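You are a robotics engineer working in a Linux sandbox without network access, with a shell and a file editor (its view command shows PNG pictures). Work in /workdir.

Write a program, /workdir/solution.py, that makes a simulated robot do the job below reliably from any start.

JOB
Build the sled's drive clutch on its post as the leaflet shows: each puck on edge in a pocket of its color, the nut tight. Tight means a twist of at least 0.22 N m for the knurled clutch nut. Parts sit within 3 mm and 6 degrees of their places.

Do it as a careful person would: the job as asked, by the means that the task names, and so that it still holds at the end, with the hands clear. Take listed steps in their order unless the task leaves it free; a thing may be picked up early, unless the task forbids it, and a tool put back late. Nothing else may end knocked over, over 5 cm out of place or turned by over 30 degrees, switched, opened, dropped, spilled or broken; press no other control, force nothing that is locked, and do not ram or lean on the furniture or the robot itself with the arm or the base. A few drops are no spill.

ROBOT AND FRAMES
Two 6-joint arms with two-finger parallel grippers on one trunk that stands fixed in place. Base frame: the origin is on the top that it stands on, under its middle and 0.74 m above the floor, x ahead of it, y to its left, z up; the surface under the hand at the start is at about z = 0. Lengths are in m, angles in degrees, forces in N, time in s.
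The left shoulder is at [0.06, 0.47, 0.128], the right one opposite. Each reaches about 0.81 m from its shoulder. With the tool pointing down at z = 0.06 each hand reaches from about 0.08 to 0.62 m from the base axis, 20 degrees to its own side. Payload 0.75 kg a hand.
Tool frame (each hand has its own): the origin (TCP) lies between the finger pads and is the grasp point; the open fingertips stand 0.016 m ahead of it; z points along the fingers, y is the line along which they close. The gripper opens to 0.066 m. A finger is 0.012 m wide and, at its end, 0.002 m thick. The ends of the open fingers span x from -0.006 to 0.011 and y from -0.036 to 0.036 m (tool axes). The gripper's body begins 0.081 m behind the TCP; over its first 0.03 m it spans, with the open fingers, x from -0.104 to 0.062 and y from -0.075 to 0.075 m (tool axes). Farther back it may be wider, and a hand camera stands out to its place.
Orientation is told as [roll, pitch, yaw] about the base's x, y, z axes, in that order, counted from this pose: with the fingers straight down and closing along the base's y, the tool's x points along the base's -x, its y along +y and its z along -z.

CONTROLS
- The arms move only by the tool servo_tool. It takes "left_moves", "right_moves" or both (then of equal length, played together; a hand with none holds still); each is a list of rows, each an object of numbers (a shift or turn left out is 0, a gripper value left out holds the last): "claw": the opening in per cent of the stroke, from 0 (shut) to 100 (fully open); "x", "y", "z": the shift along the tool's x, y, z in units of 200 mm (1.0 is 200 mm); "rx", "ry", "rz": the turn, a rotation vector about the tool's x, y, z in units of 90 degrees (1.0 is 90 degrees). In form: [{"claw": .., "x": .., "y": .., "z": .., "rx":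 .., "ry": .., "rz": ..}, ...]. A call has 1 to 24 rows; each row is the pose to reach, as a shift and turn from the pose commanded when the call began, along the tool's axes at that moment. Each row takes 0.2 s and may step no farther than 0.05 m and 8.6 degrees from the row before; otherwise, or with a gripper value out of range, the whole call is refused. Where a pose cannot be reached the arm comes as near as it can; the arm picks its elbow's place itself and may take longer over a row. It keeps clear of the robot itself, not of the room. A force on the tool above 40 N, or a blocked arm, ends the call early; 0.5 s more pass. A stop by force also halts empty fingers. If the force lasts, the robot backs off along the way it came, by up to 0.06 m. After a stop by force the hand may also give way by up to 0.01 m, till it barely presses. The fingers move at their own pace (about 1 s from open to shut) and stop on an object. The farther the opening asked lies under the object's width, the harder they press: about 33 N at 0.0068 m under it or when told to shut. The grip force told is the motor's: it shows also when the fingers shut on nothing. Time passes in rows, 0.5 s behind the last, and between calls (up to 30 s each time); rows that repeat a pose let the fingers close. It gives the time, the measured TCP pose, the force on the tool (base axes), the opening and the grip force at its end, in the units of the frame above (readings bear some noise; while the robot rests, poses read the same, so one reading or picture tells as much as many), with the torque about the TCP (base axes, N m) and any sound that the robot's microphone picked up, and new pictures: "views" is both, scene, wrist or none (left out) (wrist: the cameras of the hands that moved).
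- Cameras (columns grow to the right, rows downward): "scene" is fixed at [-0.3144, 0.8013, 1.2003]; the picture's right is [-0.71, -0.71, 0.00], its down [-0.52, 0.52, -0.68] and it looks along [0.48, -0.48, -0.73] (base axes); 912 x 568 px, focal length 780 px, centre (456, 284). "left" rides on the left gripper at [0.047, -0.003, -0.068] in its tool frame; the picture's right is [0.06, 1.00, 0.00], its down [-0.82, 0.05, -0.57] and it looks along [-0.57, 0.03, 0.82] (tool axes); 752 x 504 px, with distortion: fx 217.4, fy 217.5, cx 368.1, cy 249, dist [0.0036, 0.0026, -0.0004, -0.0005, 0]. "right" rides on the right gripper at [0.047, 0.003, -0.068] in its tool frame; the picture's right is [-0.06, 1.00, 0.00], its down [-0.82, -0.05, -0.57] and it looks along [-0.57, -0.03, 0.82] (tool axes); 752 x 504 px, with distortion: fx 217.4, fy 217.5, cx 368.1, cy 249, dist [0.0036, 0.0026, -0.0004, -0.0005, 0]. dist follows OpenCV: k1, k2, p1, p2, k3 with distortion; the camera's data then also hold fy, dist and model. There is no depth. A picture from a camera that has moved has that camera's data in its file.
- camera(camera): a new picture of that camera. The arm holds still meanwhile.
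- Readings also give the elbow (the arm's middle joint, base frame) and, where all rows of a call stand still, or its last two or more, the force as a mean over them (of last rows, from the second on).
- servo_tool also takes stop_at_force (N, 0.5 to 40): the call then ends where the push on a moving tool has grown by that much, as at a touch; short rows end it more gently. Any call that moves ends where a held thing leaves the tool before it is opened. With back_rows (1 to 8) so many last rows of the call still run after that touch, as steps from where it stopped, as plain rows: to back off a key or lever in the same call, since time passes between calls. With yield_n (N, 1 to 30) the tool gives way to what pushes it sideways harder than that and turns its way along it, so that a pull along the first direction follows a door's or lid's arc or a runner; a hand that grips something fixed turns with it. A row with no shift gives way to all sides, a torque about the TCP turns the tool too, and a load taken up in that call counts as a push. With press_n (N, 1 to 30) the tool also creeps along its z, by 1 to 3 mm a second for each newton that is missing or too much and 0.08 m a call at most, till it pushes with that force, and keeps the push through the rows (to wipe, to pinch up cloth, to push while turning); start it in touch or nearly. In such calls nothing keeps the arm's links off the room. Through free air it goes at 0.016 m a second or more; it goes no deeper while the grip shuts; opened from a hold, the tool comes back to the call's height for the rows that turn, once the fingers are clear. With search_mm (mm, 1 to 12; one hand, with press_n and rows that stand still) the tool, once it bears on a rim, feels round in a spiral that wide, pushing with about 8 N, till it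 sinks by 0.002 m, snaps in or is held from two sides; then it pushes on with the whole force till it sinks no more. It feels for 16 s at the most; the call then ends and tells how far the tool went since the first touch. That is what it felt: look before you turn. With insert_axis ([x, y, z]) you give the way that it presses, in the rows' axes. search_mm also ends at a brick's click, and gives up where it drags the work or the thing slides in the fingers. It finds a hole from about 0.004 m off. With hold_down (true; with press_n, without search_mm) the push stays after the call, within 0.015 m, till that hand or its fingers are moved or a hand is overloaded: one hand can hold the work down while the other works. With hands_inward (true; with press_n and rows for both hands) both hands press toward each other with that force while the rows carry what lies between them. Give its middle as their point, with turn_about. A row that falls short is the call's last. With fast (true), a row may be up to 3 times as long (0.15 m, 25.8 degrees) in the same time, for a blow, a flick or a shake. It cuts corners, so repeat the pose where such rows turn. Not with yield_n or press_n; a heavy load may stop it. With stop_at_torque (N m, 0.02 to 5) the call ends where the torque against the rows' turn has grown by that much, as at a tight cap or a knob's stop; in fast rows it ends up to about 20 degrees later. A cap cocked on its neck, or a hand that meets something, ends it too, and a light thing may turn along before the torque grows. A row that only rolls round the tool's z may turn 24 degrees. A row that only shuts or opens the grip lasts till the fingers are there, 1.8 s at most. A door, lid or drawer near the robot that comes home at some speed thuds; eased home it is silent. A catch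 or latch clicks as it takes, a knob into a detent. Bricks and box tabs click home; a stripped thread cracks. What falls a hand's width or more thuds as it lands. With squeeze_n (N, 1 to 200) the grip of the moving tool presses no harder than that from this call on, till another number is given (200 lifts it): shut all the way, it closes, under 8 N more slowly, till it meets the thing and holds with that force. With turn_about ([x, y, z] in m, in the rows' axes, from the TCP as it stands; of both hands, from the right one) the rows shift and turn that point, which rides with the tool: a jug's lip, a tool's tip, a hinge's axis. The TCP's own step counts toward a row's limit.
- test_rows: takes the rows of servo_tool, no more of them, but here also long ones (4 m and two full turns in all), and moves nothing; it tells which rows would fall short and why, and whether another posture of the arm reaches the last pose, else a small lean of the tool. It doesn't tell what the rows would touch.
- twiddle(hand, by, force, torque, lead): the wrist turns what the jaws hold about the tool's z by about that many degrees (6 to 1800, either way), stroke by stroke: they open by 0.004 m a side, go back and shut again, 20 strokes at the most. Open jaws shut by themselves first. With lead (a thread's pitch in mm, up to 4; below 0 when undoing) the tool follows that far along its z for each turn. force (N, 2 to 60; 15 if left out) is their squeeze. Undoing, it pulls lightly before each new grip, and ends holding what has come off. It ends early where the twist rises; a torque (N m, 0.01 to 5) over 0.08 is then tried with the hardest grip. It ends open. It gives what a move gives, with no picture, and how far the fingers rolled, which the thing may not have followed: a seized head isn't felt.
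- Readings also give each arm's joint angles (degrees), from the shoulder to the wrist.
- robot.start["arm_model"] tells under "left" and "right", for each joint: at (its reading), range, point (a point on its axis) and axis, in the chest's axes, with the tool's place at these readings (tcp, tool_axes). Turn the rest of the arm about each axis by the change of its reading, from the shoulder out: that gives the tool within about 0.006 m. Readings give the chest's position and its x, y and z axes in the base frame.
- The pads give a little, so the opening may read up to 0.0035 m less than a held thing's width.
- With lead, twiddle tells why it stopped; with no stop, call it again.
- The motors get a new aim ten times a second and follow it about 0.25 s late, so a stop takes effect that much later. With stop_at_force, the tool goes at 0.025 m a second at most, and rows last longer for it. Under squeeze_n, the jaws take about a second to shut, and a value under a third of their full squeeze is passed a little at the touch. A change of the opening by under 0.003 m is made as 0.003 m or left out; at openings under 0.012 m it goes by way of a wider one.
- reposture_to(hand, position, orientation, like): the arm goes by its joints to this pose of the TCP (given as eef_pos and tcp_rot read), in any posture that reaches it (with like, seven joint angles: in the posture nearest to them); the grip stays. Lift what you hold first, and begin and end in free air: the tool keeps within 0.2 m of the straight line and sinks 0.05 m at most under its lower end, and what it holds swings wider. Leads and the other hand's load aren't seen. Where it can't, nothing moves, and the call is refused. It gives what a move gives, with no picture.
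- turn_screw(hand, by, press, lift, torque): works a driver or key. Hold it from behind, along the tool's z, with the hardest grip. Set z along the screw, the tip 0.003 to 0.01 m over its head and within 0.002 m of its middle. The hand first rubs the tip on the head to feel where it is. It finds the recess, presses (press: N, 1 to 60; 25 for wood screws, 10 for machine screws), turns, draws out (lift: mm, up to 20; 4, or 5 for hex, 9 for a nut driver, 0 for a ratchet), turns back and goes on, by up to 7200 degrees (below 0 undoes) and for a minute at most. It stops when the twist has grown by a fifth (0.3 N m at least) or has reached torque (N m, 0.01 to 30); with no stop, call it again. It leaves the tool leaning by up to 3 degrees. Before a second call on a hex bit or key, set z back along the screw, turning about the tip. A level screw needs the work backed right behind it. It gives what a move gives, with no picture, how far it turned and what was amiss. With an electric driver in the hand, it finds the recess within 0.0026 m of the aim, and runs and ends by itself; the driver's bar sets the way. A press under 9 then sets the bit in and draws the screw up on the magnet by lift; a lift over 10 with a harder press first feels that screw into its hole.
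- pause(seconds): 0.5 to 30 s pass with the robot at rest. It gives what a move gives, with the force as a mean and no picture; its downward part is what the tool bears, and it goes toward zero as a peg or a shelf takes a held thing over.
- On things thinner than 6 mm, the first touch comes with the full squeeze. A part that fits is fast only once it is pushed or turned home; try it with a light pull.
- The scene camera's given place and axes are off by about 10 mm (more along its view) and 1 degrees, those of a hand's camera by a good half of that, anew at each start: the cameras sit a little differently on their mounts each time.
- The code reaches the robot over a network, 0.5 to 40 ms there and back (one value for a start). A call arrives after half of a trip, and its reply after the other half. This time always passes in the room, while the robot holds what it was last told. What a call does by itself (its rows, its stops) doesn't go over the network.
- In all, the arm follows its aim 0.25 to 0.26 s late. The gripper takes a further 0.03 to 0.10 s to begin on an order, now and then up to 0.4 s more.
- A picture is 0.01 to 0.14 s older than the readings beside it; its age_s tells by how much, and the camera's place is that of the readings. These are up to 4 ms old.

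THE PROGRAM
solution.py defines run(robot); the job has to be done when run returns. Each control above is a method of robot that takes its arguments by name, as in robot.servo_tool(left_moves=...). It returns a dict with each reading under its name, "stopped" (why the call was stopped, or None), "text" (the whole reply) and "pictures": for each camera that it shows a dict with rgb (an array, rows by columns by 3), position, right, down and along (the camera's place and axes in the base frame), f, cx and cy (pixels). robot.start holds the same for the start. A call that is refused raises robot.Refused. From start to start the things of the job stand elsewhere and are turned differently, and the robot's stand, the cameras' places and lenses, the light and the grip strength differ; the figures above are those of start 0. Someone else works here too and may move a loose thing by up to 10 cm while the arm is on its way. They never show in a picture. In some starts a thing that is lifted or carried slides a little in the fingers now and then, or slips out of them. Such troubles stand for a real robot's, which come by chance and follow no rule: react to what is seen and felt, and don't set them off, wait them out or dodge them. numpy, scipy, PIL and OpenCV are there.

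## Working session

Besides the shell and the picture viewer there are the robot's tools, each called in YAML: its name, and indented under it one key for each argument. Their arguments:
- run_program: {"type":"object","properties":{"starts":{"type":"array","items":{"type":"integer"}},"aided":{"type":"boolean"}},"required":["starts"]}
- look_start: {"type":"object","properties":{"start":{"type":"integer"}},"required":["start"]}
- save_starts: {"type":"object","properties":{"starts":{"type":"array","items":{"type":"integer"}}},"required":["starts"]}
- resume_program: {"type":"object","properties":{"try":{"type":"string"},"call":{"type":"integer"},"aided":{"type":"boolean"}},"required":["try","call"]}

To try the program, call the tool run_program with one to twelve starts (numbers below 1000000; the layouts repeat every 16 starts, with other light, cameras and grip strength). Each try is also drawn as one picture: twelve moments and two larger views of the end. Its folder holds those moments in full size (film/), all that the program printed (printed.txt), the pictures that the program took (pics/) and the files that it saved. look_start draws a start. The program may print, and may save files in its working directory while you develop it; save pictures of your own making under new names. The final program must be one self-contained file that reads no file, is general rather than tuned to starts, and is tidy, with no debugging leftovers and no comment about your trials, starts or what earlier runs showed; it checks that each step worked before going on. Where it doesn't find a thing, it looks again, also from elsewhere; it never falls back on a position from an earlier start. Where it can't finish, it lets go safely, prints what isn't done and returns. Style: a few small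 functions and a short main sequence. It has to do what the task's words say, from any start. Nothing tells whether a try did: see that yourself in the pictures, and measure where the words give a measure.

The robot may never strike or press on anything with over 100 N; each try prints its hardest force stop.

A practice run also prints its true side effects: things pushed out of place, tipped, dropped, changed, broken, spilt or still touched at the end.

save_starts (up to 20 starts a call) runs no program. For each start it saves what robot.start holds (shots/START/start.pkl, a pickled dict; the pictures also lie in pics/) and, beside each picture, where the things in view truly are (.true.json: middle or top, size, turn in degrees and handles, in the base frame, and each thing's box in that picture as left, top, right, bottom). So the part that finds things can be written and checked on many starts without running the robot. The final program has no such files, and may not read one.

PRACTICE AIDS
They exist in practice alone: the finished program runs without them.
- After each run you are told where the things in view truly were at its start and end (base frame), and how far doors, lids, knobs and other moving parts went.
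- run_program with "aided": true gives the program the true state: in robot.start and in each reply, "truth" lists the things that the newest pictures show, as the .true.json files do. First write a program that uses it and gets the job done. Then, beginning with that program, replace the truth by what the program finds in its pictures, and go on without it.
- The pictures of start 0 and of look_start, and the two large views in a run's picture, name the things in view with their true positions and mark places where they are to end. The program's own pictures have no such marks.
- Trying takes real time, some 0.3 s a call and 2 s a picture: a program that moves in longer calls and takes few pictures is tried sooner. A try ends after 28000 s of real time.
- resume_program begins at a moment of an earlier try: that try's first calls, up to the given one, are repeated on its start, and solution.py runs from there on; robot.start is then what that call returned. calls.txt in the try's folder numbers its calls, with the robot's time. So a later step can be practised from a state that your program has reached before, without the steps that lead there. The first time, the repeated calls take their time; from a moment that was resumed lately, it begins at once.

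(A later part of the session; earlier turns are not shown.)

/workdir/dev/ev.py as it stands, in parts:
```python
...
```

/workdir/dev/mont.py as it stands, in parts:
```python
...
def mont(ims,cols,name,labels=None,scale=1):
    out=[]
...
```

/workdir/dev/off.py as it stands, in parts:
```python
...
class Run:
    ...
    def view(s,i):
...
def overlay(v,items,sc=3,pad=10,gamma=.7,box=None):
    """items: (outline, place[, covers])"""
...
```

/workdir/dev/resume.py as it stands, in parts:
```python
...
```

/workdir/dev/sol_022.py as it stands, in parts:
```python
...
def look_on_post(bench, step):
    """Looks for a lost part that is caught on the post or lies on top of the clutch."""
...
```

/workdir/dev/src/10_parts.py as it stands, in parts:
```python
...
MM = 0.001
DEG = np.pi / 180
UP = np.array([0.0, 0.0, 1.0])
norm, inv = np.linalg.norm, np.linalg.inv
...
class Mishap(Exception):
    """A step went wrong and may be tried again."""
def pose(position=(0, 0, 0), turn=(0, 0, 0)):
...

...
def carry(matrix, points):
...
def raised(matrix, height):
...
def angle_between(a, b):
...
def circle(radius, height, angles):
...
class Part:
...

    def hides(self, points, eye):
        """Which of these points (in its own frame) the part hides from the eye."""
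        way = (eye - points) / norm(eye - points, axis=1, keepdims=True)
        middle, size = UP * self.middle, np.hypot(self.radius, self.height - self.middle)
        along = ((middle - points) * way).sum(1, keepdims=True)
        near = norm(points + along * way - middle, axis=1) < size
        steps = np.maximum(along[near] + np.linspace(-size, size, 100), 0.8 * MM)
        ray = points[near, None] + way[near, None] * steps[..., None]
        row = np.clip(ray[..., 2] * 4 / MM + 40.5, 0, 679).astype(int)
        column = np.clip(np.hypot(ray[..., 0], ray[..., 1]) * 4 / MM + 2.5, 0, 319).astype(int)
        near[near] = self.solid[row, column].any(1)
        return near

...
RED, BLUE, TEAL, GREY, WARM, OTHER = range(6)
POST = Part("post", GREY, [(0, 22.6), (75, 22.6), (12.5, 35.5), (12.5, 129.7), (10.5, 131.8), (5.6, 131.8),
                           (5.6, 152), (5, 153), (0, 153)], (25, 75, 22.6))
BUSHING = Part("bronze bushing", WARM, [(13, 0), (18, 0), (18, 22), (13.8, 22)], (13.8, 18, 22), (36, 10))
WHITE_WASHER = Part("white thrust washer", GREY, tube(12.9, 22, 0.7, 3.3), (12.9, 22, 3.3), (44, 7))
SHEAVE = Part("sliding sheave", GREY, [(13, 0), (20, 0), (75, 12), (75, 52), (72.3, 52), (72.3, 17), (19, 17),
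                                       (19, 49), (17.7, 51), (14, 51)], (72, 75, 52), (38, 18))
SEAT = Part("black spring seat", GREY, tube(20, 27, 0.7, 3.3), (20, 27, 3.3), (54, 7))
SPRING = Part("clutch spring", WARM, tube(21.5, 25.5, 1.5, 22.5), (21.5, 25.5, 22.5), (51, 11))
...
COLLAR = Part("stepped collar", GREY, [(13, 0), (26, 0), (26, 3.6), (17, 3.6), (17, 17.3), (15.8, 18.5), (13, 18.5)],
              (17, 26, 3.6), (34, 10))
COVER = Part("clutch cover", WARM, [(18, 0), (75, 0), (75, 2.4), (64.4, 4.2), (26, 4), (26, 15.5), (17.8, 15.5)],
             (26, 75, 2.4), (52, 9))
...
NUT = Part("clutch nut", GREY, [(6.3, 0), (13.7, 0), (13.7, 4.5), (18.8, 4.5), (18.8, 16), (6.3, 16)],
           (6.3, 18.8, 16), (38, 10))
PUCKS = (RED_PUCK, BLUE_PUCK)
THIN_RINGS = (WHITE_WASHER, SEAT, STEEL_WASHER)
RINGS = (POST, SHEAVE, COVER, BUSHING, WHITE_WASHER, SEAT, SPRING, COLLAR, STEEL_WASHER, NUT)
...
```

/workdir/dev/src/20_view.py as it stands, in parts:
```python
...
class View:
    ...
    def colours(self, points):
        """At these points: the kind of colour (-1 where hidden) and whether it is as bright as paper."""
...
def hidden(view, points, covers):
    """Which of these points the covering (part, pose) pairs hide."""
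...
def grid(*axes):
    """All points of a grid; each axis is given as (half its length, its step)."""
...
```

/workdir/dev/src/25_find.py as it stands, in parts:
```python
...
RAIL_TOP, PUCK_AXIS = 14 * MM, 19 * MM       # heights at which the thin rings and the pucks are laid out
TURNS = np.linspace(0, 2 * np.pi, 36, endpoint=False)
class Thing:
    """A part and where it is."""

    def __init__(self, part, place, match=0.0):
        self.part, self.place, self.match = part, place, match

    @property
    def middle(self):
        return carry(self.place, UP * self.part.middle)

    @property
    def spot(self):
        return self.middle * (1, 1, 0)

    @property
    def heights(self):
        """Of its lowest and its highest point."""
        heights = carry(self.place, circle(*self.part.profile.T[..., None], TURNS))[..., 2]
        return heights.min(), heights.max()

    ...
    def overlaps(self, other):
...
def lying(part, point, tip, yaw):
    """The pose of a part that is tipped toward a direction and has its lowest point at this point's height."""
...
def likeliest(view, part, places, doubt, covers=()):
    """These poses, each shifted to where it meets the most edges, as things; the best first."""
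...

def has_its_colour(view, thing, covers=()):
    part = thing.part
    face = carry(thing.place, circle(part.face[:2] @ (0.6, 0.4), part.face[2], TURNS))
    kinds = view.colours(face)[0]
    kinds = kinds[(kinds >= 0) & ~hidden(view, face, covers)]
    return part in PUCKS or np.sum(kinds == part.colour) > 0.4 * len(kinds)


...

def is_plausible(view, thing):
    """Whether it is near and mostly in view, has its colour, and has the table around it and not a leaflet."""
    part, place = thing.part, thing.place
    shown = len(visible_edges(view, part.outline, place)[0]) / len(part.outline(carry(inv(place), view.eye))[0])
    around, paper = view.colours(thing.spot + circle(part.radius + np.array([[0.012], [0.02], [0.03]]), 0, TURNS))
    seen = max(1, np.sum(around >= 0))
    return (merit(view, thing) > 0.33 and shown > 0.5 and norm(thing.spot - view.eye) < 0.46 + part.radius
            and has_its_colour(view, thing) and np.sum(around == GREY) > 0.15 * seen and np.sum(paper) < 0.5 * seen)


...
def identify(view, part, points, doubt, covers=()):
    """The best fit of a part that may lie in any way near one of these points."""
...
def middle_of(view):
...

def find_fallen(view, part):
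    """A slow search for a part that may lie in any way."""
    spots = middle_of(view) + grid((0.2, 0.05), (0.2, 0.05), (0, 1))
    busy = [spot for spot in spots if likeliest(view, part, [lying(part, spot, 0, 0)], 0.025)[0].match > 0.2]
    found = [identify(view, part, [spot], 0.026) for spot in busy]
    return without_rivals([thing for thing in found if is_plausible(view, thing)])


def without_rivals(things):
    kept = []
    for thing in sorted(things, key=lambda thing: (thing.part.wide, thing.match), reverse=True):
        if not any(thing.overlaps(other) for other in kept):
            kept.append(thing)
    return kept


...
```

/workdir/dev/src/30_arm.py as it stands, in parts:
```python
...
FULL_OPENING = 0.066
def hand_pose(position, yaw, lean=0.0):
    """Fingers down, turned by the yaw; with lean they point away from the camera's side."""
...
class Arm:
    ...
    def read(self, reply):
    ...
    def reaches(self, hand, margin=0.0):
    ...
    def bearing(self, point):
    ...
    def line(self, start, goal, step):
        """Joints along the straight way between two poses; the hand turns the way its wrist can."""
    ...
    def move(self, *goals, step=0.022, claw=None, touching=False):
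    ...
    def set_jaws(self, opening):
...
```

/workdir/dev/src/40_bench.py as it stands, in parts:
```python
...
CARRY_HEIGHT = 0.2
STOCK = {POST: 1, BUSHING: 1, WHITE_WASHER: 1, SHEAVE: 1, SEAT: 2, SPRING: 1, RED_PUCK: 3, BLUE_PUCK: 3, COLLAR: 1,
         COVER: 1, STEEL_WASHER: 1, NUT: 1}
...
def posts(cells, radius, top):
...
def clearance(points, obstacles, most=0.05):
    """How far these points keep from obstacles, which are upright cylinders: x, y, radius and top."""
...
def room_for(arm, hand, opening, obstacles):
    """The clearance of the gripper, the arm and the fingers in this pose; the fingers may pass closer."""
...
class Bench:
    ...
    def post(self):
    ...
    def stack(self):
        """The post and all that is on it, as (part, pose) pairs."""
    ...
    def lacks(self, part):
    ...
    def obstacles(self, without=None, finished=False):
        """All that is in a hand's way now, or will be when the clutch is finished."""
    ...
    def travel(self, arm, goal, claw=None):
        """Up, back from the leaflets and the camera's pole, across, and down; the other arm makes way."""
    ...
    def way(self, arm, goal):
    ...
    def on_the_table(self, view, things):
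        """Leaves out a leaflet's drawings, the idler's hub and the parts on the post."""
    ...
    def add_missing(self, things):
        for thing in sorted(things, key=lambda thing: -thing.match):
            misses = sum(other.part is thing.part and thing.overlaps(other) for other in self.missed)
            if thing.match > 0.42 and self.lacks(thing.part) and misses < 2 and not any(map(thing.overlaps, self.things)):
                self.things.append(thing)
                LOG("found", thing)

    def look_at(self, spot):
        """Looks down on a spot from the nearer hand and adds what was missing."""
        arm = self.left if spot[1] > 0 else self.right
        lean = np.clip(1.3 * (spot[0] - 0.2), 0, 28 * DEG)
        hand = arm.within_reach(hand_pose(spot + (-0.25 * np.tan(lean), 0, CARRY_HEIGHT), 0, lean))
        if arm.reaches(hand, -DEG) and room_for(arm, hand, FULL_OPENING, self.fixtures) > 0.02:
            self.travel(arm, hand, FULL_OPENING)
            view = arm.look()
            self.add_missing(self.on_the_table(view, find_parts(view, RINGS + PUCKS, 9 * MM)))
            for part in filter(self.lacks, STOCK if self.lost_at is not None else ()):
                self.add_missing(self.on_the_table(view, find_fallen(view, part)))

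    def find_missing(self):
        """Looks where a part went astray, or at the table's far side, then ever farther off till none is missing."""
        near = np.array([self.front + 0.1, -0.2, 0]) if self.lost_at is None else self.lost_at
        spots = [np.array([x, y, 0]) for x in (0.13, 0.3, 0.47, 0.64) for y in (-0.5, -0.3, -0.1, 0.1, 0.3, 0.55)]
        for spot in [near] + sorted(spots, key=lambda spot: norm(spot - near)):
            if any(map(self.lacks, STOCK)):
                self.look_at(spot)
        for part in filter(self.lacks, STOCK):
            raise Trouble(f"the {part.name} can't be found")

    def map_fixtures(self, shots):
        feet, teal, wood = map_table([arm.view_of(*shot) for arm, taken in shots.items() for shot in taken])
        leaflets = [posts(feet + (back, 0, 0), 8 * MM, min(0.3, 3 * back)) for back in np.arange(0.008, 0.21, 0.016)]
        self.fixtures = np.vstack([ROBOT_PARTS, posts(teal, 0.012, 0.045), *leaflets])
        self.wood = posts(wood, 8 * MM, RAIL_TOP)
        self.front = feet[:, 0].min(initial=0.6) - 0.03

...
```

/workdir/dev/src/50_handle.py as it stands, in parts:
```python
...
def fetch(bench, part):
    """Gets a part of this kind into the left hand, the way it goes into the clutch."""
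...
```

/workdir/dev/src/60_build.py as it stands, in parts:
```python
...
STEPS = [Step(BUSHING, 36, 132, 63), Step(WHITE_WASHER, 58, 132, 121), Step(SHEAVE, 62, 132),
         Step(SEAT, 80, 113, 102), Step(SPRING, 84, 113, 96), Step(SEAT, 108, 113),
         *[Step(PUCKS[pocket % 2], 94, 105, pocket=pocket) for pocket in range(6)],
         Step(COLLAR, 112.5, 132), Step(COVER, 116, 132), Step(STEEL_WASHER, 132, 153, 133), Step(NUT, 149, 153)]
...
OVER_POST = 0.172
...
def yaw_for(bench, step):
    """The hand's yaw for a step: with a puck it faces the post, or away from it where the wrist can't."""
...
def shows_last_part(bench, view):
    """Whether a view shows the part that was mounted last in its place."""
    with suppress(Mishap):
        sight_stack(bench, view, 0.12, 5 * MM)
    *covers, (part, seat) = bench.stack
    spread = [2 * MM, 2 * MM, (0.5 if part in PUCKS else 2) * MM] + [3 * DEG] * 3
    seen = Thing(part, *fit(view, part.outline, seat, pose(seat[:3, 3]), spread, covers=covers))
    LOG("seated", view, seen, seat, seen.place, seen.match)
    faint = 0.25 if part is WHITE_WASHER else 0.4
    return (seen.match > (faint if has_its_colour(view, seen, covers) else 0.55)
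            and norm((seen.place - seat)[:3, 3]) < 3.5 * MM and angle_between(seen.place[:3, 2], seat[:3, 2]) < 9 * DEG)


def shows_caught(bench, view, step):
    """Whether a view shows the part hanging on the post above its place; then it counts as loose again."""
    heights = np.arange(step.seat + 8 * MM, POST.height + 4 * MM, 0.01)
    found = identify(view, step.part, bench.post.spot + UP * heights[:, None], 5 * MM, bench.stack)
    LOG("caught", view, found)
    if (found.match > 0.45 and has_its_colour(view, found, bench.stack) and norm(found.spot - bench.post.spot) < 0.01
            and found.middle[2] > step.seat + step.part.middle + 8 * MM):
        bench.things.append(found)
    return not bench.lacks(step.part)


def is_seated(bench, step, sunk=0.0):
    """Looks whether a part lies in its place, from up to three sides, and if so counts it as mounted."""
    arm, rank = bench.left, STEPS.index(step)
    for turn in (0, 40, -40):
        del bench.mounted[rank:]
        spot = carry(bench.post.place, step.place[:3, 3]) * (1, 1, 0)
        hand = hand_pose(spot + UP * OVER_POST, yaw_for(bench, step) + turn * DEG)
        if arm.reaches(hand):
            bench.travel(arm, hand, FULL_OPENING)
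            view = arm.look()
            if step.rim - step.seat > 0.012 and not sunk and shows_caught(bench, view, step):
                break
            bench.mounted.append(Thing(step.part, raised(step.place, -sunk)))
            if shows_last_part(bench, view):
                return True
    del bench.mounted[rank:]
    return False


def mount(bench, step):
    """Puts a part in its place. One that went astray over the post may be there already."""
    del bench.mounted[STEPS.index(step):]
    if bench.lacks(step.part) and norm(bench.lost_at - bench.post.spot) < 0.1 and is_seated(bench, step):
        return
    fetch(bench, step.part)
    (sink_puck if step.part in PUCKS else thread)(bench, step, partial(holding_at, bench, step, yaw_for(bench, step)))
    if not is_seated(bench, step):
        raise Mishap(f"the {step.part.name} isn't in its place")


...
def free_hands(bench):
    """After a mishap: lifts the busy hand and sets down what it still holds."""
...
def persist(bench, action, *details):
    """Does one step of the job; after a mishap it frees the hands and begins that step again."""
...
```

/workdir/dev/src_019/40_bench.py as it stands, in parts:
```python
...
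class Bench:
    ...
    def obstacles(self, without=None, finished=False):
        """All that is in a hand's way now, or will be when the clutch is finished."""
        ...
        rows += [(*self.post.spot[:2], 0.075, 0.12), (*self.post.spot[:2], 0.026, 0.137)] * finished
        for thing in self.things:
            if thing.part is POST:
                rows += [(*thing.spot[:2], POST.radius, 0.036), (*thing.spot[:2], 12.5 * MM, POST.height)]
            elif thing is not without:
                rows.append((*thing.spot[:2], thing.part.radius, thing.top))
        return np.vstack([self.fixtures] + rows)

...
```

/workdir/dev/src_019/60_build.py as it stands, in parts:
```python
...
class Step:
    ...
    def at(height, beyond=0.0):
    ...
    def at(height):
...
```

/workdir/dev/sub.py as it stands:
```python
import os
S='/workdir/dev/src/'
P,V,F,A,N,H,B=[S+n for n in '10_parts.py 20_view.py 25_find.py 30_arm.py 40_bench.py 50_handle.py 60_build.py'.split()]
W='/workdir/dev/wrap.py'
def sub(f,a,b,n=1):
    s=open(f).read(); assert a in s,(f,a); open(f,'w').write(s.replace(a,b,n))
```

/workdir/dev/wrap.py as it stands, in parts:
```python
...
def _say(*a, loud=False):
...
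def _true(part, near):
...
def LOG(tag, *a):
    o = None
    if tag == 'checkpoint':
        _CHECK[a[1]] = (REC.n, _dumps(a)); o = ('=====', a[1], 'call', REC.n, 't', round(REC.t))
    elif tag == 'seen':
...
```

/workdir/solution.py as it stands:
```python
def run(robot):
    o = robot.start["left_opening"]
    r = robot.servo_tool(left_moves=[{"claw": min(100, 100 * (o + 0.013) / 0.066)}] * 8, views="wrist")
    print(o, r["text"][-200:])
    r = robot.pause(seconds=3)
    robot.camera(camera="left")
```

```bash
cd /workdir/dev; python3 - <<'E'
from off import *
ims=[]
for d,i in (('022_start8',31),('022_start9',27),('022_start12',28),('022_start15',28),('022_start8',21),('022_start15',23)):
    r=Run('/workdir/runs/'+d);v=r.view(i);ims.append(cv2.resize(v.rgb[130:330,290:450],None,fx=2.6,fy=2.6,interpolation=cv2.INTER_CUBIC))
mont(ims,3,'/workdir/v/a.png')
E
```

```text
(no output)
```

View /workdir/v/a.png

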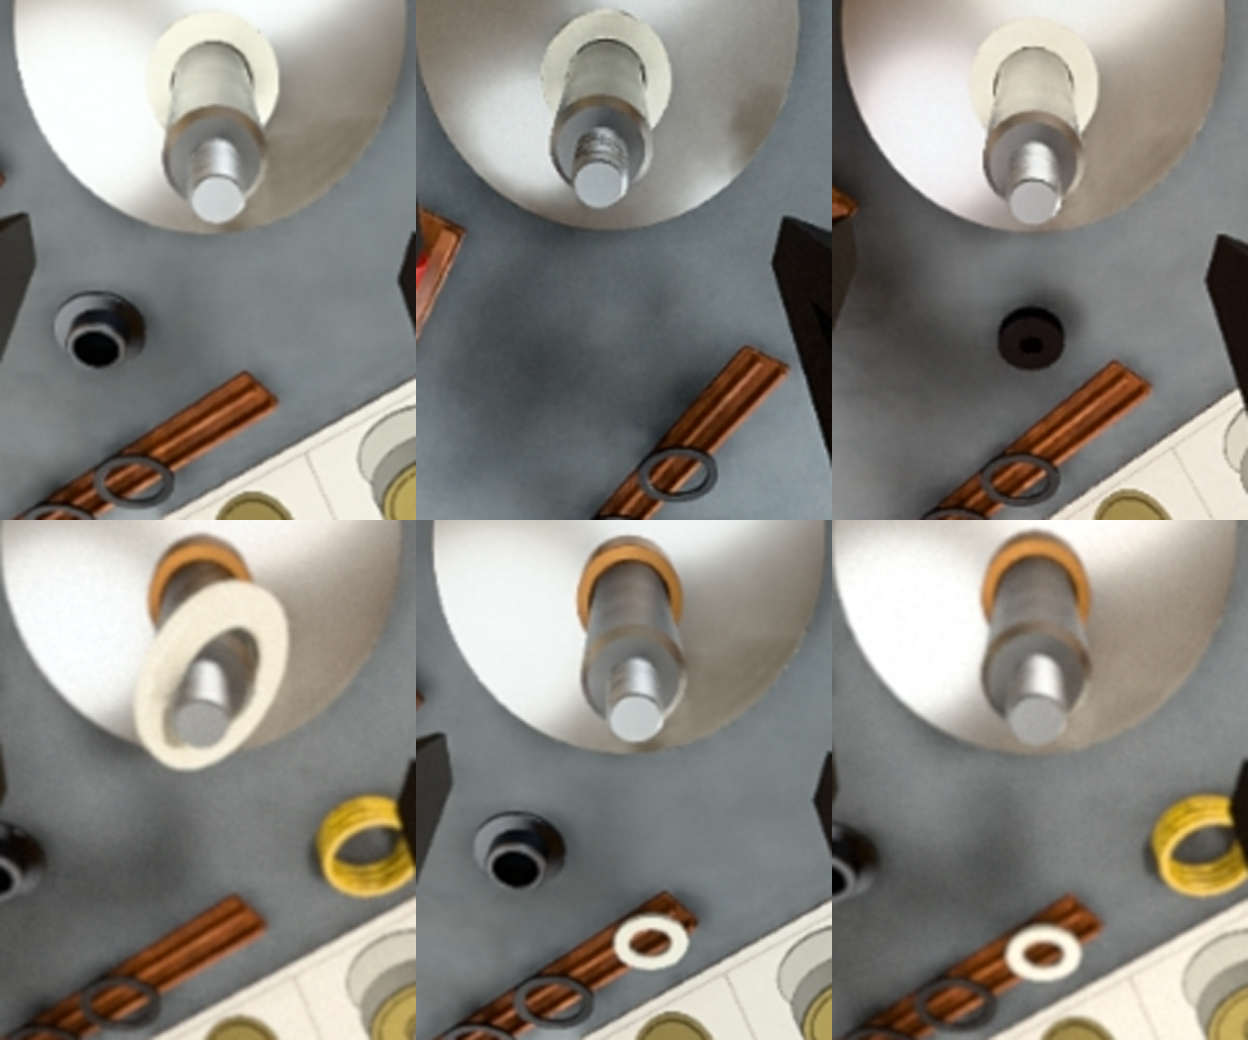

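```bash
cd /workdir/dev; python3 - <<'E'
from sub import *
sub(P,'''    def hides(self, points, eye):''','''    def contains(self, points):
        row = np.clip(points[..., 2] * 4 / MM + 40.5, 0, 679).astype(int)
        column = np.clip(np.hypot(points[..., 0], points[..., 1]) * 4 / MM + 2.5, 0, 319).astype(int)
        return self.solid[row, column]

    def hides(self, points, eye):''')
sub(P,'''        ray = points[near, None] + way[near, None] * steps[..., None]
        row = np.clip(ray[..., 2] * 4 / MM + 40.5, 0, 679).astype(int)
        column = np.clip(np.hypot(ray[..., 0], ray[..., 1]) * 4 / MM + 2.5, 0, 319).astype(int)
        near[near] = self.solid[row, column].any(1)
''','''        near[near] = self.contains(points[near, None] + way[near, None] * steps[..., None]).any(1)
''')
s=open(F).read()
a=s.index('def has_its_colour('); b=s.index('def is_plausible')
s=s[:a]+'''def colour_share(view, thing, covers=()):
    """How much of its face shows in its own colour; pucks are seen by their colour anyway."""
    kinds = view.colours(thing.face)[0]
    kinds = kinds[(kinds >= 0) & ~hidden(view, thing.face, covers)]
    return 1.0 if thing.part in PUCKS else np.sum(kinds == thing.part.colour) / max(1, len(kinds))


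def merit(view, thing, covers=()):
    """The match, less what speaks against it: a slanted thin ring mimics a level one, and edge-on any straight line."""
    slanted = thing.part in THIN_RINGS and thing.askew
    edge_on = abs(np.cos(angle_between(thing.place[:3, 2], thing.middle - view.eye))) < 0.25
    buried = sum(np.mean(part.contains(carry(inv(place), thing.face))) for part, place in covers) > 0.2
    return thing.match - slanted * (0.12 + 0.5 * edge_on) - 0.15 * (colour_share(view, thing, covers) < 0.4) - 0.3 * buried


'''+s[b:]
s=s.replace("and has_its_colour(view, thing) and","and colour_share(view, thing) > 0.4 and")
s=s.replace('''    @property
    def heights(self):''','''    @property
    def face(self):
        return carry(self.place, circle(self.part.face[:2] @ (0.6, 0.4), self.part.face[2], TURNS))

    @property
    def heights(self):''')
open(F,'w').write(s)
s=open(B).read()
a=s.index('def shows_caught('); b=s.index('def mount(')
s=s[:a]+'''def is_seated(bench, step, sunk=0.0):
    """Looks whether a part lies in its place, from up to three sides, and if so counts it as mounted."""
    arm, rank = bench.left, STEPS.index(step)
    bench.mounted[rank:] = [Thing(step.part, raised(step.place, -sunk))]
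    for turn in (0, 40, -40):
        hand = hand_pose(Thing(*bench.stack[-1]).spot + UP * OVER_POST, yaw_for(bench, step) + turn * DEG)
        if arm.reaches(hand):
            bench.travel(arm, hand, FULL_OPENING)
            if shows_last_part(bench, arm.look()):
                return True
    del bench.mounted[rank:]
    return False


'''+s[b:]
s=s.replace('''    faint = 0.25 if part is WHITE_WASHER else 0.4
    return (seen.match > (faint if has_its_colour(view, seen, covers) else 0.55)
            and norm((seen.place - seat)[:3, 3]) < 3.5 * MM and angle_between(seen.place[:3, 2], seat[:3, 2]) < 9 * DEG)
''','''    shows = seen.match > (0.4 if colour_share(view, seen, covers) > 0.4 else 0.55)
    if part is WHITE_WASHER:        # it is faint against the post, but hides the bushing
        shows = seen.match > 0.25 and colour_share(view, Thing(*covers[-1]), covers[:1]) < 0.15
    return shows and norm((seen.place - seat)[:3, 3]) < 3.5 * MM and angle_between(seen.place[:3, 2], seat[:3, 2]) < 9 * DEG
''')
open(B,'w').write(s)
sub(N,'''            if thing.match > 0.42 and self.lacks(thing.part) and misses < 2 and not any(map(thing.overlaps, self.things)):
''','''            taken = any(thing.overlaps(other) for other in self.things if other.part is not POST)
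            if thing.match > 0.42 and self.lacks(thing.part) and misses < 2 and not taken:
''')
sub(N,'''    def find_missing(self):''','''    def look_on_post(self):
        """Looks from three sides for a part that hangs on the post or lies on top of the clutch."""
        arm, parts, foot = self.left, [thing.part for thing in self.mounted], self.post.spot
        floors = (0.12,) if COVER in parts else (0.079, 0.091, 0.108) if SHEAVE in parts else (0.028,)
        around = foot + circle(0.047, np.array(floors)[:, None], TURNS[::4]).reshape(-1, 3)
        along = foot + UP * np.arange(floors[0], POST.height, 0.008)[:, None]
        for turn, part in product((0, 120 * DEG, -120 * DEG), STOCK):
            if self.lacks(part):
                self.travel(arm, hand_pose(foot + UP * CARRY_HEIGHT, arm.bearing(foot) + turn), FULL_OPENING)
                view = arm.look()
                found = identify(view, part, along, 8 * MM, self.stack), identify(view, part, around, 0.022, self.stack)
                LOG("caught", view, found[0]); LOG("caught", view, found[1])
                self.add_missing([thing for thing in found if merit(view, thing, self.stack) > 0.4])

    def find_missing(self):''')
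sub(N,'''        for spot in [near] + sorted(spots, key=lambda spot: norm(spot - near)):
            if any(map(self.lacks, STOCK)):
                self.look_at(spot)
''','''        looks = [(norm(spot - near), partial(self.look_at, spot)) for spot in [near] + spots]
        if self.lost_at is not None:
            looks.append((norm(self.post.spot - near), self.look_on_post))
        for _, look in sorted(looks, key=lambda pair: pair[0]):
            if any(map(self.lacks, STOCK)):
                look()
''')
E
cat > exp_drop.py <<'E'

# ---- practice: open the fingers once near the post, then let the program recover
_rim = bring_to_rim
def bring_to_rim(bench, step, at):
    if STEPS.index(step) in DROPS:
        height, beyond, side = DROPS.pop(STEPS.index(step)); arm = bench.left
        shift = pose(circle(side, 0, arm.bearing(bench.post.spot) + np.pi / 2))
        bench.travel(arm, shift @ at(OVER_POST + 8 * MM, beyond)); arm.move(shift @ at(height, beyond), step=6 * MM)
        arm.set_jaws(arm.opening + 0.006); arm.set_jaws(0)
        raise Mishap("practice drop")
    _rim(bench, step, at)
def resume(bench, name, *rest):
    for step in STEPS[len(bench.mounted):LAST + 1]:
        LOG("checkpoint", bench, len(bench.mounted))
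        try: persist(bench, mount, step)
        except Trouble as t: print(t); return
E
cat > drop.sh <<'E'
#!/bin/bash
# drop.sh RUN FIRST LAST "{step:(height,beyond,side)}"
cd /workdir/dev; (cat exp_drop.py; echo "LAST=$3; DROPS=$4") > /tmp/exp.py; python3 resume.py $1 $2 /tmp/exp.py | cut -c1-12
E
chmod +x drop.sh; grep -n has_its_colour src/*; ./drop.sh 022_start9 0 5 "{0:(.172,.03,0),1:(.138,.003,0),3:(.172,.03,0),4:(.172,.03,0.01),5:(.14,.004,0)}"
```

```text
call 39 [0, 
```

resume_program:
  try: "022_start9"
  call: 39
  aided: true

```text
start 9: the program ran to its end; ended at 462 s after 144 calls; force stops 0; side effects: clutch puck0 is still touched; picture: runs/026_start9/film.png
truly, at the start (base frame, m): bronze bushing middle [0.151, 0.024, 0.011], turned 161.0 degrees; white thrust washer middle [0.415, -0.055, 0.016], turned -90.0 degrees; sliding sheave middle [0.096, 0.246, 0.026], turned -4.0 degrees; black spring seat middle [0.416, -0.123, 0.016], turned -89.0 degrees; black spring seat middle [0.415, -0.205, 0.016], turned -90.0 degrees; yellow clutch spring middle [0.143, 0.113, 0.012], turned 101.0 degrees; red clutch puck middle [0.205, -0.055, 0.019], turned -180.0 degrees; blue clutch puck middle [0.205, -0.151, 0.019], turned -180.0 degrees; red clutch puck middle [0.205, -0.103, 0.019], turned -180.0 degrees; blue clutch puck middle [0.205, -0.247, 0.019], turned -180.0 degrees; red clutch puck middle [0.205, -0.199, 0.019], turned -180.0 degrees; blue clutch puck middle [0.205, -0.295, 0.019], turned -180.0 degrees; stepped steel collar middle [0.505, -0.194, 0.009], turned -74.0 degrees; clutch cover middle [0.346, 0.467, 0.008], turned 169.0 degrees; steel clutch washer middle [0.415, -0.275, 0.016], turned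 -90.0 degrees; knurled clutch nut middle [0.276, -0.361, 0.008], turned 104.0 degrees
truly, at the end (base frame, m): bronze bushing middle [0.179, -0.494, 0.018], turned 70.0 degrees; white thrust washer middle [0.415, -0.055, 0.016], turned -90.0 degrees; sliding sheave middle [0.096, 0.246, 0.026], turned -4.0 degrees; black spring seat middle [0.416, -0.123, 0.016], turned -89.0 degrees; black spring seat middle [0.415, -0.205, 0.016], turned -90.0 degrees; yellow clutch spring middle [0.143, 0.113, 0.012], turned 101.0 degrees; red clutch puck middle [0.205, -0.04, 0.019], turned 180.0 degrees; blue clutch puck middle [0.205, -0.152, 0.019], turned -179.0 degrees; red clutch puck middle [0.205, -0.136, 0.019], turned -160.0 degrees; blue clutch puck middle [0.205, -0.247, 0.019], turned -180.0 degrees; red clutch puck middle [0.205, -0.209, 0.019], turned -180.0 degrees; blue clutch puck middle [0.205, -0.295, 0.019], turned -180.0 degrees; stepped steel collar middle [0.505, -0.194, 0.009], turned -74.0 degrees; clutch cover middle [0.346, 0.467, 0.008], turned 169.0 degrees; steel clutch washer middle [0.415, -0.275, 0.016], turned -90.0 degrees; knurled clutch nut middle [0.276, -0.361, 0.008], turned 104.0 degrees
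Mishap: practice drop
Mishap: the bronze bushing isn't between the fingers
Mishap: the bronze bushing isn't between the fingers
Mishap: the bronze bushing isn't between the fingers
Mishap: the bronze bushing isn't between the fingers
Mishap: the bronze bushing isn't between the fingers
Mishap: the bronze bushing isn't between the fingers
Mishap: the bronze bushing isn't between the fingers
a step went wrong again and again
cpu 37 calls 183 time 462 checkpoint [0]
```

```bash
cd /workdir/dev; cut -c1-200 ../runs/026_start9/dev.txt; python3 ev.py 026_start9 $(grep -o 'seen #[0-9]*' ../runs/026_start9/dev.txt | sed 's/.*#//' | sed -n '2,4p')
```

```text
  checkpoint ===== 0 call 39 t 0
  seen #1 bronze bushing [157.5  23.7  -0.3] tilt 0 m0.75 TRUE [151  24] z0 tilt0
  gripped left [ 1.  -0.1 12.1] open 34.8 tipz 11.8 lean 0 F30
   !! 52 servo_tool None ['heard: thud']
  MISHAP 53 practice drop
  stack #2 [257.   82.   -0.5] tilt [ 0.2 -0. ] yaw -0.0 m0.59
  seated #2 bronze bushing [ 0.3 -1.5 -0.4] a1 m0.19 TRUE [ 179 -494] z-7 tilt90
  stack #3 [257.8  82.7  -0.4] tilt [0. 0.] yaw -0.0 m0.59
  seated #3 bronze bushing [ 2.4 -0.8 -0.2] a1 m0.24 TRUE [ 179 -494] z-7 tilt90
  stack #4 [256.7  81.8  -0.6] tilt [ 0.1 -0.1] yaw 0.0 m0.61
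  seated #4 bronze bushing [ 0.2  0.6 -1.1] a3 m0.16 TRUE [ 179 -494] z-7 tilt90
  found #5 bronze bushing [ 190.3 -153.1   18. ] tilt 88 m0.59 TRUE [ 179 -494] z-7 tilt90
  seen #6 bronze bushing [ 191.2 -158.8   13.2] tilt 81 m0.71 TRUE [ 179 -494] z-7 tilt90
  MISHAP 79 the bronze bushing isn't between the fingers
  seen #7 bronze bushing [ 196.  -146.5   10.2] tilt 68 m0.63 TRUE [ 179 -494] z-7 tilt90
  MISHAP 93 the bronze bushing isn't between the fingers
  seen #8 bronze bushing [ 221.6 -138.     8.3] tilt 65 m0.68 TRUE [ 179 -494] z-7 tilt90
  MISHAP 105 the bronze bushing isn't between the fingers
  seen #9 bronze bushing [ 191.5 -125.8   17.9] tilt 88 m0.67 TRUE [ 179 -494] z-7 tilt90
  MISHAP 117 the bronze bushing isn't between the fingers
  seen #10 bronze bushing [ 212.8 -132.3   15.8] tilt 89 m0.43 TRUE [ 179 -494] z-7 tilt90
  seen #11 bronze bushing [ 202.4 -106.7   23.8] tilt 90 m0.43 TRUE [ 179 -494] z-7 tilt90
  seen #12 bronze bushing [198.4 -97.1  20.8] tilt 87 m0.76 TRUE [ 179 -494] z-7 tilt90
  MISHAP 149 the bronze bushing isn't between the fingers
  seen #13 bronze bushing [216.  -79.1  20.1] tilt 74 m0.67 TRUE [ 179 -494] z-7 tilt90
  seen #14 bronze bushing [221.9 -81.1  17.6] tilt 79 m0.69 TRUE [ 179 -494] z-7 tilt90
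  MISHAP 165 the bronze bushing isn't between the fingers
  seen #15 bronze bushing [213.2 -82.9  20. ] tilt 91 m0.69 TRUE [ 179 -494] z-7 tilt90
  MISHAP 183 the bronze bushing isn't between the fingers
```

View /workdir/v/ev.png

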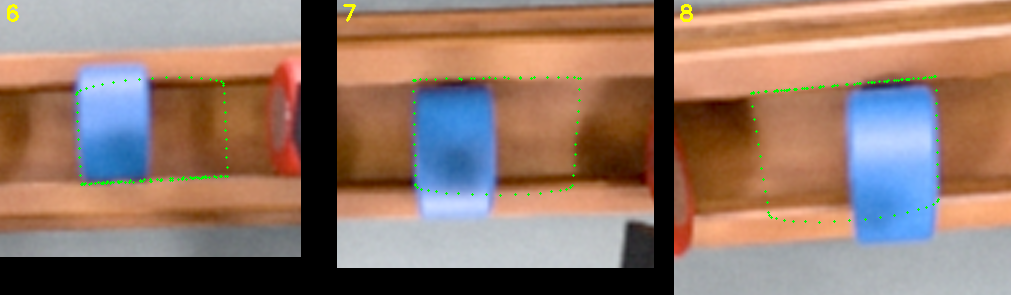

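```bash
cd /workdir/dev; ls ../runs/026_start9/film | head -30; python3 - <<'E'
import cv2,glob,numpy as np
a=cv2.imread('/workdir/shots/9/pics/000_scene.png') if glob.glob('/workdir/shots/9/pics/000_scene.png') else None
print(glob.glob('/workdir/shots/9/*'),glob.glob('/workdir/shots/9/pics/*'))
b=cv2.imread(sorted(glob.glob('/workdir/shots/12/pics/*scene.png'))[0]);a=cv2.imread(sorted(glob.glob('/workdir/shots/9/pics/*scene.png'))[0])
cv2.imwrite('/workdir/v/a.png',np.vstack([a,b]))
E
```

```text
00_0s.png
01_18s.png
02_70s.png
03_97s.png
04_116s.png
05_138s.png
06_179s.png
07_215s.png
08_256s.png
09_328s.png
10_392s.png
11_462s.png
['/workdir/shots/9/start.pkl', '/workdir/shots/9/pics'] ['/workdir/shots/9/pics/000_scene.png', '/workdir/shots/9/pics/000_left.json', '/workdir/shots/9/pics/000_left.png', '/workdir/shots/9/pics/000_scene.json', '/workdir/shots/9/pics/000_scene.true.json', '/workdir/shots/9/pics/000_right.true.json', '/workdir/shots/9/pics/000_right.png', '/workdir/shots/9/pics/000_left.true.json', '/workdir/shots/9/pics/000_right.json']
```

View /workdir/v/a.png

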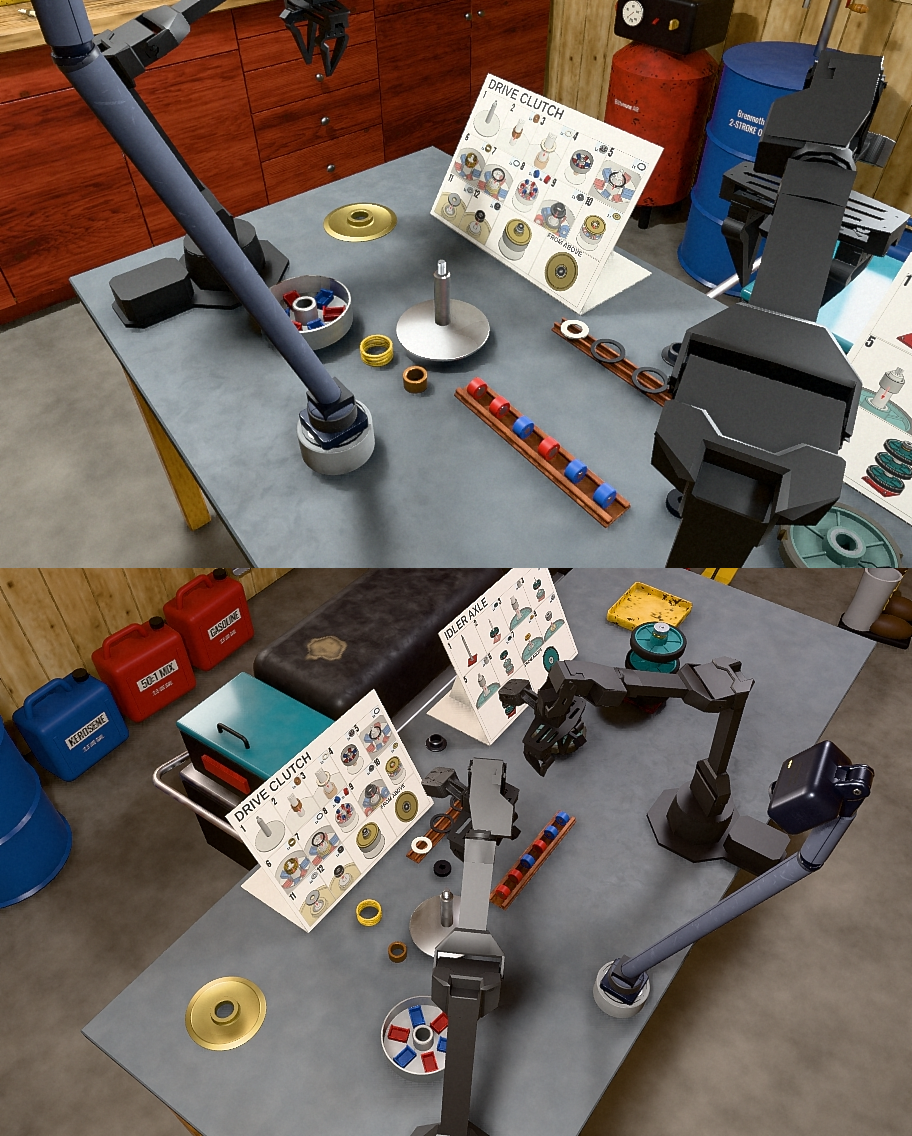

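```bash
cd /workdir/dev; cat >> off.py <<'E'
import io as _io
def load_bench(r,k):
    class U(pickle.Unpickler):
        def persistent_load(s,k): return None if k in('robot','reply') else globals()[k[6:]] if k.startswith('class ') else {p.name:p for p in RINGS+PUCKS}[k]
    return U(_io.BytesIO(r.d['check'][k][1])).load()[0]
E
python3 - <<'E'
from sub import *
s=open(F).read()
a=s.index('def find_fallen('); b=s.index('def without_rivals')
s=s[:a]+'''def find_fallen(view, part, known):
    """A slow search for a part that may lie in any way, on the table between the known obstacles."""
    def is_free(spot, margin):
        return clearance(spot[None] - UP, known) > margin
    spots = [spot for spot in middle_of(view) + grid((0.2, 0.04), (0.2, 0.04), (0, 1)) if is_free(spot, -0.015)]
    busy = [spot for spot in spots if likeliest(view, part, [lying(part, spot, 0, 0)], 0.02)[0].match > 0.2]
    found = [identify(view, part, [spot], 0.021) for spot in busy]
    return without_rivals([thing for thing in found if is_free(thing.spot, 0) and is_plausible(view, thing)])


'''+s[b:]
open(F,'w').write(s)
sub(N,'''                self.add_missing(self.on_the_table(view, find_fallen(view, part)))
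''','''                known = self.obstacles() if part in THIN_RINGS else np.vstack([self.obstacles(), self.wood])
                self.add_missing(find_fallen(view, part, known))
''')
sub(N,'''        self.wood = posts(wood, 8 * MM, RAIL_TOP)
''','''        for thing in self.things:
            wood = wood[(norm(wood - thing.spot, axis=1) > thing.part.radius + 0.025) | (thing.part.colour != WARM)]
        self.wood = posts(wood, 8 * MM, RAIL_TOP)
''')
E
cat > ph1.py <<'E'
"""phantoms of the slow search in survey pictures"""
from off import *
import time
ims=[]
for d in sys.argv[1:]:
    r=Run('/workdir/runs/'+d);b=load_bench(r,0)
    for t in b.things:
        if t.part.colour==WARM: b.wood=b.wood[norm(b.wood[:,:2]-t.spot[:2],axis=1)>t.part.radius+.025]
    for i in (1,2,4,7,8,10):
        v=r.view(i)
        for part in (BUSHING,SEAT,WHITE_WASHER,NUT,SPRING,COLLAR):
            t0=time.process_time()
            known=b.obstacles() if part in THIN_RINGS else np.vstack([b.obstacles(),b.wood])
            for t in find_fallen(v,part,known):
                if t.match>.42 and not any(t.overlaps(o) for o in b.things):
                    print(d,i,len(ims),part.name,(t.middle*1000).round(),'t%d'%(np.arccos(t.place[2,2])/DEG),'%.2f'%t.match,'%.0fs'%(time.process_time()-t0),flush=True)
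                    im=cv2.resize(overlay(v,[(part.outline,t.place)],pad=25),(240,240));cv2.putText(im,str(len(ims)),(5,20),0,.7,(255,255,0),2);ims.append(im)
if ims: mont(ims[:42],7,'/workdir/v/ph_%s.png'%sys.argv[1])
E
(time python3 ph1.py 022_start9 > /tmp/p1.txt 2>&1 &  python3 ph1.py 022_start12 > /tmp/p2.txt 2>&1; wait); cat /tmp/p1.txt /tmp/p2.txt
```

```text
022_start9 1 0 clutch nut [ 475. -547.   19.] t58 0.64 15s
022_start9 1 1 clutch nut [ 476. -417.   18.] t58 0.57 15s
022_start9 1 2 clutch nut [ 469. -498.   20.] t59 0.56 15s
022_start9 1 3 clutch nut [ 548. -391.   19.] t82 0.55 15s
022_start9 1 4 clutch nut [ 391. -163.   18.] t70 0.48 15s
022_start9 1 5 clutch nut [ 391. -293.   18.] t70 0.47 15s
022_start9 2 6 bronze bushing [ 400. -228.   21.] t70 0.54 7s
022_start9 2 7 clutch nut [468.  28.  17.] t62 0.57 10s
022_start9 2 8 clutch nut [488. -39.  16.] t65 0.56 10s
022_start9 4 9 bronze bushing [381. -69.  20.] t46 0.55 10s
022_start9 4 10 bronze bushing [ 389. -168.   19.] t45 0.52 10s
022_start9 4 11 clutch nut [  89. -361.   17.] t59 0.64 12s
022_start9 4 12 clutch nut [206.  22.  18.] t52 0.51 12s
022_start9 4 13 clutch nut [391. -42.  18.] t63 0.42 12s
022_start9 4 14 clutch spring [ 378. -257.   26.] t44 0.43 9s
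022_start9 4 15 stepped collar [234.  -1.  26.] t53 0.51 14s
022_start9 7 16 bronze bushing [479. 390.  20.] t64 0.66 4s
022_start9 7 17 clutch nut [477. 396.  18.] t64 0.58 4s
022_start9 7 18 clutch spring [475. 370.  27.] t63 0.71 3s
022_start9 7 19 clutch spring [475. 321.  27.] t63 0.69 3s
022_start9 7 20 stepped collar [473. 362.  28.] t64 0.56 5s
022_start9 7 21 stepped collar [496. 405.  28.] t71 0.50 5s
022_start9 7 22 stepped collar [473. 321.  29.] t64 0.50 5s
022_start9 8 23 bronze bushing [391. -20.  21.] t72 0.49 12s
022_start9 8 24 clutch nut [475. 351.  21.] t63 0.60 13s
022_start9 8 25 stepped collar [473. 345.  28.] t61 0.54 14s
022_start9 10 26 clutch nut [ 66. 176.  21.] t88 0.60 11s
022_start9 10 27 clutch nut [149. 397.  19.] t65 0.58 11s
022_start9 10 28 clutch nut [153. 304.  21.] t66 0.54 11s
022_start9 10 29 clutch nut [177.  86.  19.] t73 0.50 11s
022_start9 10 30 clutch nut [199. 138.  18.] t70 0.48 11s
022_start9 10 31 clutch nut [ 98. 163.  18.] t91 0.46 11s
022_start9 10 32 clutch nut [ 93. 349.  19.] t60 0.46 11s
022_start9 10 33 clutch nut [144. 174.  19.] t91 0.43 11s
022_start9 10 34 stepped collar [141. 175.  25.] t88 0.46 13s
022_start12 1 0 bronze bushing [ 496. -245.   19.] t48 0.45 11s
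022_start12 1 1 clutch nut [ 553. -145.   17.] t47 0.61 13s
022_start12 1 2 clutch nut [ 545. -589.   16.] t47 0.56 13s
022_start12 1 3 clutch nut [ 584. -394.   19.] t81 0.55 13s
022_start12 1 4 clutch nut [ 490. -152.   16.] t43 0.43 13s
022_start12 2 5 clutch nut [553. -50.  16.] t49 0.63 11s
022_start12 2 6 clutch nut [ 594. -187.   19.] t90 0.57 11s
022_start12 2 7 clutch nut [ 576. -109.   15.] t137 0.47 11s
022_start12 2 8 stepped collar [ 587. -187.   26.] t91 0.44 13s
022_start12 8 9 bronze bushing [526. 422.  21.] t43 0.56 9s
022_start12 8 10 clutch nut [574. -24.  19.] t48 0.58 11s
022_start12 8 11 clutch nut [557. 177.  16.] t47 0.57 11s
022_start12 8 12 clutch nut [556. 116.  16.] t47 0.57 11s
022_start12 8 13 clutch nut [555.  18.  16.] t46 0.56 11s
022_start12 8 14 clutch nut [576. 225.  20.] t49 0.55 11s
022_start12 8 15 clutch nut [347.  -9.  19.] t55 0.46 11s
022_start12 8 16 clutch nut [386.  -5.  13.] t66 0.44 11s
022_start12 8 17 stepped collar [572.  14.  18.] t44 0.42 12s
022_start12 10 18 clutch nut [ 29. 363.  20.] t58 0.74 10s
022_start12 10 19 clutch nut [ 92. 364.  20.] t58 0.67 10s
022_start12 10 20 clutch nut [319. 270.  20.] t69 0.55 10s
022_start12 10 21 clutch nut [286. 226.  19.] t70 0.50 10s
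022_start12 10 22 clutch nut [200. 227.  21.] t69 0.49 10s
022_start12 10 23 clutch nut [294. 132.  16.] t58 0.49 10s
022_start12 10 24 clutch nut [186. 356.  18.] t89 0.45 10s
022_start12 10 25 clutch nut [369. 156.  15.] t52 0.43 10s
022_start12 10 26 stepped collar [ 79. 359.  29.] t58 0.58 9s
022_start12 10 27 stepped collar [247. 211.  26.] t91 0.48 9s
022_start12 10 28 stepped collar [283. 226.  25.] t87 0.42 9s
real	5m33.383s
user	5m30.111s
sys	0m0.187s
```

```bash
cd /workdir/dev; cat > exp_side.py <<'E'

# ---- practice: tip parts over on the table and photograph them
def resume(bench, name, *rest):
    arm = bench.left
    for part, spot, lean in PLAN:
        try:
            fetch(bench, part)
            spot = np.array(spot); yaw = arm.bearing(spot)
            hand = hand_pose(spot + UP * 0.05, yaw, lean * DEG)
            bench.travel(arm, hand_pose(spot + UP * 0.12, yaw)); arm.move(hand)
            arm.set_jaws(FULL_OPENING); arm.held = None
            arm.move(hand_pose(spot + UP * 0.2, yaw))
            arm.look(); t = _true(part, spot); _say('FELL', part.name, t['centre'], t['tilt'], t.get('yaw'))
            at = np.array(t['centre']) * (1, 1, 0)
            bench.things.append(Thing(part, pose(at)))
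            for off, h, turn in ((0.08, 0.2, 0), (-0.08, 0.2, 40), (0, 0.07, 0), (0, 0.07, 90), (0, 0.07, -45)):
                hand = hand_pose(at + circle(off, h, yaw + 1.0), yaw + turn * DEG)
                if arm.reaches(hand) and room_for(arm, hand, FULL_OPENING, bench.obstacles()) > 0.01:
                    bench.travel(arm, hand); v = arm.look(); _EVENTS.append(('fallen', v.index, part.name, pose(at)))
        except Mishap as m:
            _say('MISHAP', m); free_hands(bench)
    LOG("checkpoint", bench, 'tipped')
E
python3 - <<'E'
from off import *
r=Run('/workdir/runs/022_start8');b=load_bench(r,0)
for t in b.things: print(t.part.name,(t.middle*1000).round())
E
sed -i "s/o = ('=====', a\[1\]/o = ('=====', a[1]/" wrap.py
(cat exp_side.py; echo "PLAN=[(NUT,(.2,.36,0),65),(BUSHING,(.43,.30,0),65),(COLLAR,(.26,.33,0),65),(SPRING,(.14,.2,0),65)]") > /tmp/exp.py; python3 resume.py 022_start8 0 /tmp/exp.py
```

```text
post [353. 174.  88.]
clutch cover [545. 561.   9.]
sliding sheave [363. 454.  27.]
red puck [ 313. -103.   20.]
bronze bushing [204. 124.   9.]
steel washer [ 526. -176.   19.]
clutch spring [246. 243.   7.]
white thrust washer [517.  47.  17.]
black spring seat [ 524. -105.   17.]
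blue puck [ 326. -196.   18.]
blue puck [ 323. -148.   19.]
black spring seat [521. -30.  17.]
blue puck [321. -48.  15.]
clutch nut [138.  67.  11.]
red puck [310.  -8.  18.]
red puck [308.  39.  18.]
stepped collar [423.  30.   9.]
call 39 [0, 1, 2, 3, 4, 5, 6, 7, 8, 9, 10, 11, 12, 13, 14, 15, 16]
```

resume_program:
  try: "022_start8"
  call: 39
  aided: true

```text
start 8: the program ran to its end; ended at 131 s after 10 calls; force stops 0; side effects: clutch nut is still touched; picture: runs/027_start8/film.png
truly, at the start (base frame, m): bronze bushing middle [0.201, 0.129, 0.011], turned 5.0 degrees; white thrust washer middle [0.514, 0.055, 0.016], turned -86.0 degrees; sliding sheave middle [0.356, 0.458, 0.026], turned 4.0 degrees; black spring seat middle [0.515, -0.03, 0.016], turned -90.0 degrees; black spring seat middle [0.515, -0.105, 0.016], turned -90.0 degrees; yellow clutch spring middle [0.24, 0.247, 0.012], turned -73.0 degrees; red clutch puck middle [0.305, 0.045, 0.019], turned -180.0 degrees; blue clutch puck middle [0.305, -0.051, 0.019], turned -180.0 degrees; red clutch puck middle [0.305, -0.003, 0.019], turned -180.0 degrees; blue clutch puck middle [0.305, -0.147, 0.019], turned -180.0 degrees; red clutch puck middle [0.305, -0.099, 0.019], turned -180.0 degrees; blue clutch puck middle [0.305, -0.195, 0.019], turned -180.0 degrees; stepped steel collar middle [0.42, 0.037, 0.009], turned -2.0 degrees; clutch cover middle [0.536, 0.567, 0.008], turned 97.0 degrees; steel clutch washer middle [0.515, -0.175, 0.016], turned -90.0 degrees; knurled clutch nut middle [0.137, 0.07, 0.008], turned -105.0 degrees
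truly, at the end (base frame, m): bronze bushing middle [0.201, 0.129, 0.011], turned 5.0 degrees; white thrust washer middle [0.514, 0.055, 0.016], turned -86.0 degrees; sliding sheave middle [0.356, 0.458, 0.026], turned 4.0 degrees; black spring seat middle [0.515, -0.03, 0.016], turned -90.0 degrees; black spring seat middle [0.515, -0.105, 0.016], turned -90.0 degrees; yellow clutch spring middle [0.24, 0.247, 0.012], turned -73.0 degrees; red clutch puck middle [0.305, 0.045, 0.019], turned -180.0 degrees; blue clutch puck middle [0.305, -0.051, 0.019], turned -180.0 degrees; red clutch puck middle [0.305, -0.003, 0.019], turned -180.0 degrees; blue clutch puck middle [0.305, -0.147, 0.019], turned -180.0 degrees; red clutch puck middle [0.305, -0.099, 0.019], turned -180.0 degrees; blue clutch puck middle [0.305, -0.195, 0.019], turned -180.0 degrees; stepped steel collar middle [0.42, 0.037, 0.009], turned -2.0 degrees; clutch cover middle [0.536, 0.567, 0.008], turned 97.0 degrees; steel clutch washer middle [0.515, -0.175, 0.016], turned -90.0 degrees; knurled clutch nut middle [0.194, 0.366, 0.119], turned -64.0 degrees
Refused('row 8 steps farther than a row can; nothing moved')
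cpu 2 calls 48 time 131 checkpoint []
```

```bash
cd /workdir/dev; sed -i 's/hand = hand_pose(spot + UP \* 0.05, yaw, lean \* DEG)/hand = next(h for h in (hand_pose(spot + UP * 0.055, yaw, l * DEG) for l in range(lean, 0, -5)) if arm.reaches(h, 5 * DEG)); _say("lean", angle_between(hand[:3, 2], -UP) \/ DEG)/' exp_side.py
(cat exp_side.py; echo "PLAN=[(NUT,(.49,.37,0),75),(BUSHING,(.12,-.05,0),75),(COLLAR,(.49,.27,0),75),(SPRING,(.2,0.0,0),75)]") > /tmp/exp.py; python3 resume.py 022_start8 0 /tmp/exp.py | cut -c1-10
```

```text
call 39 [0
```

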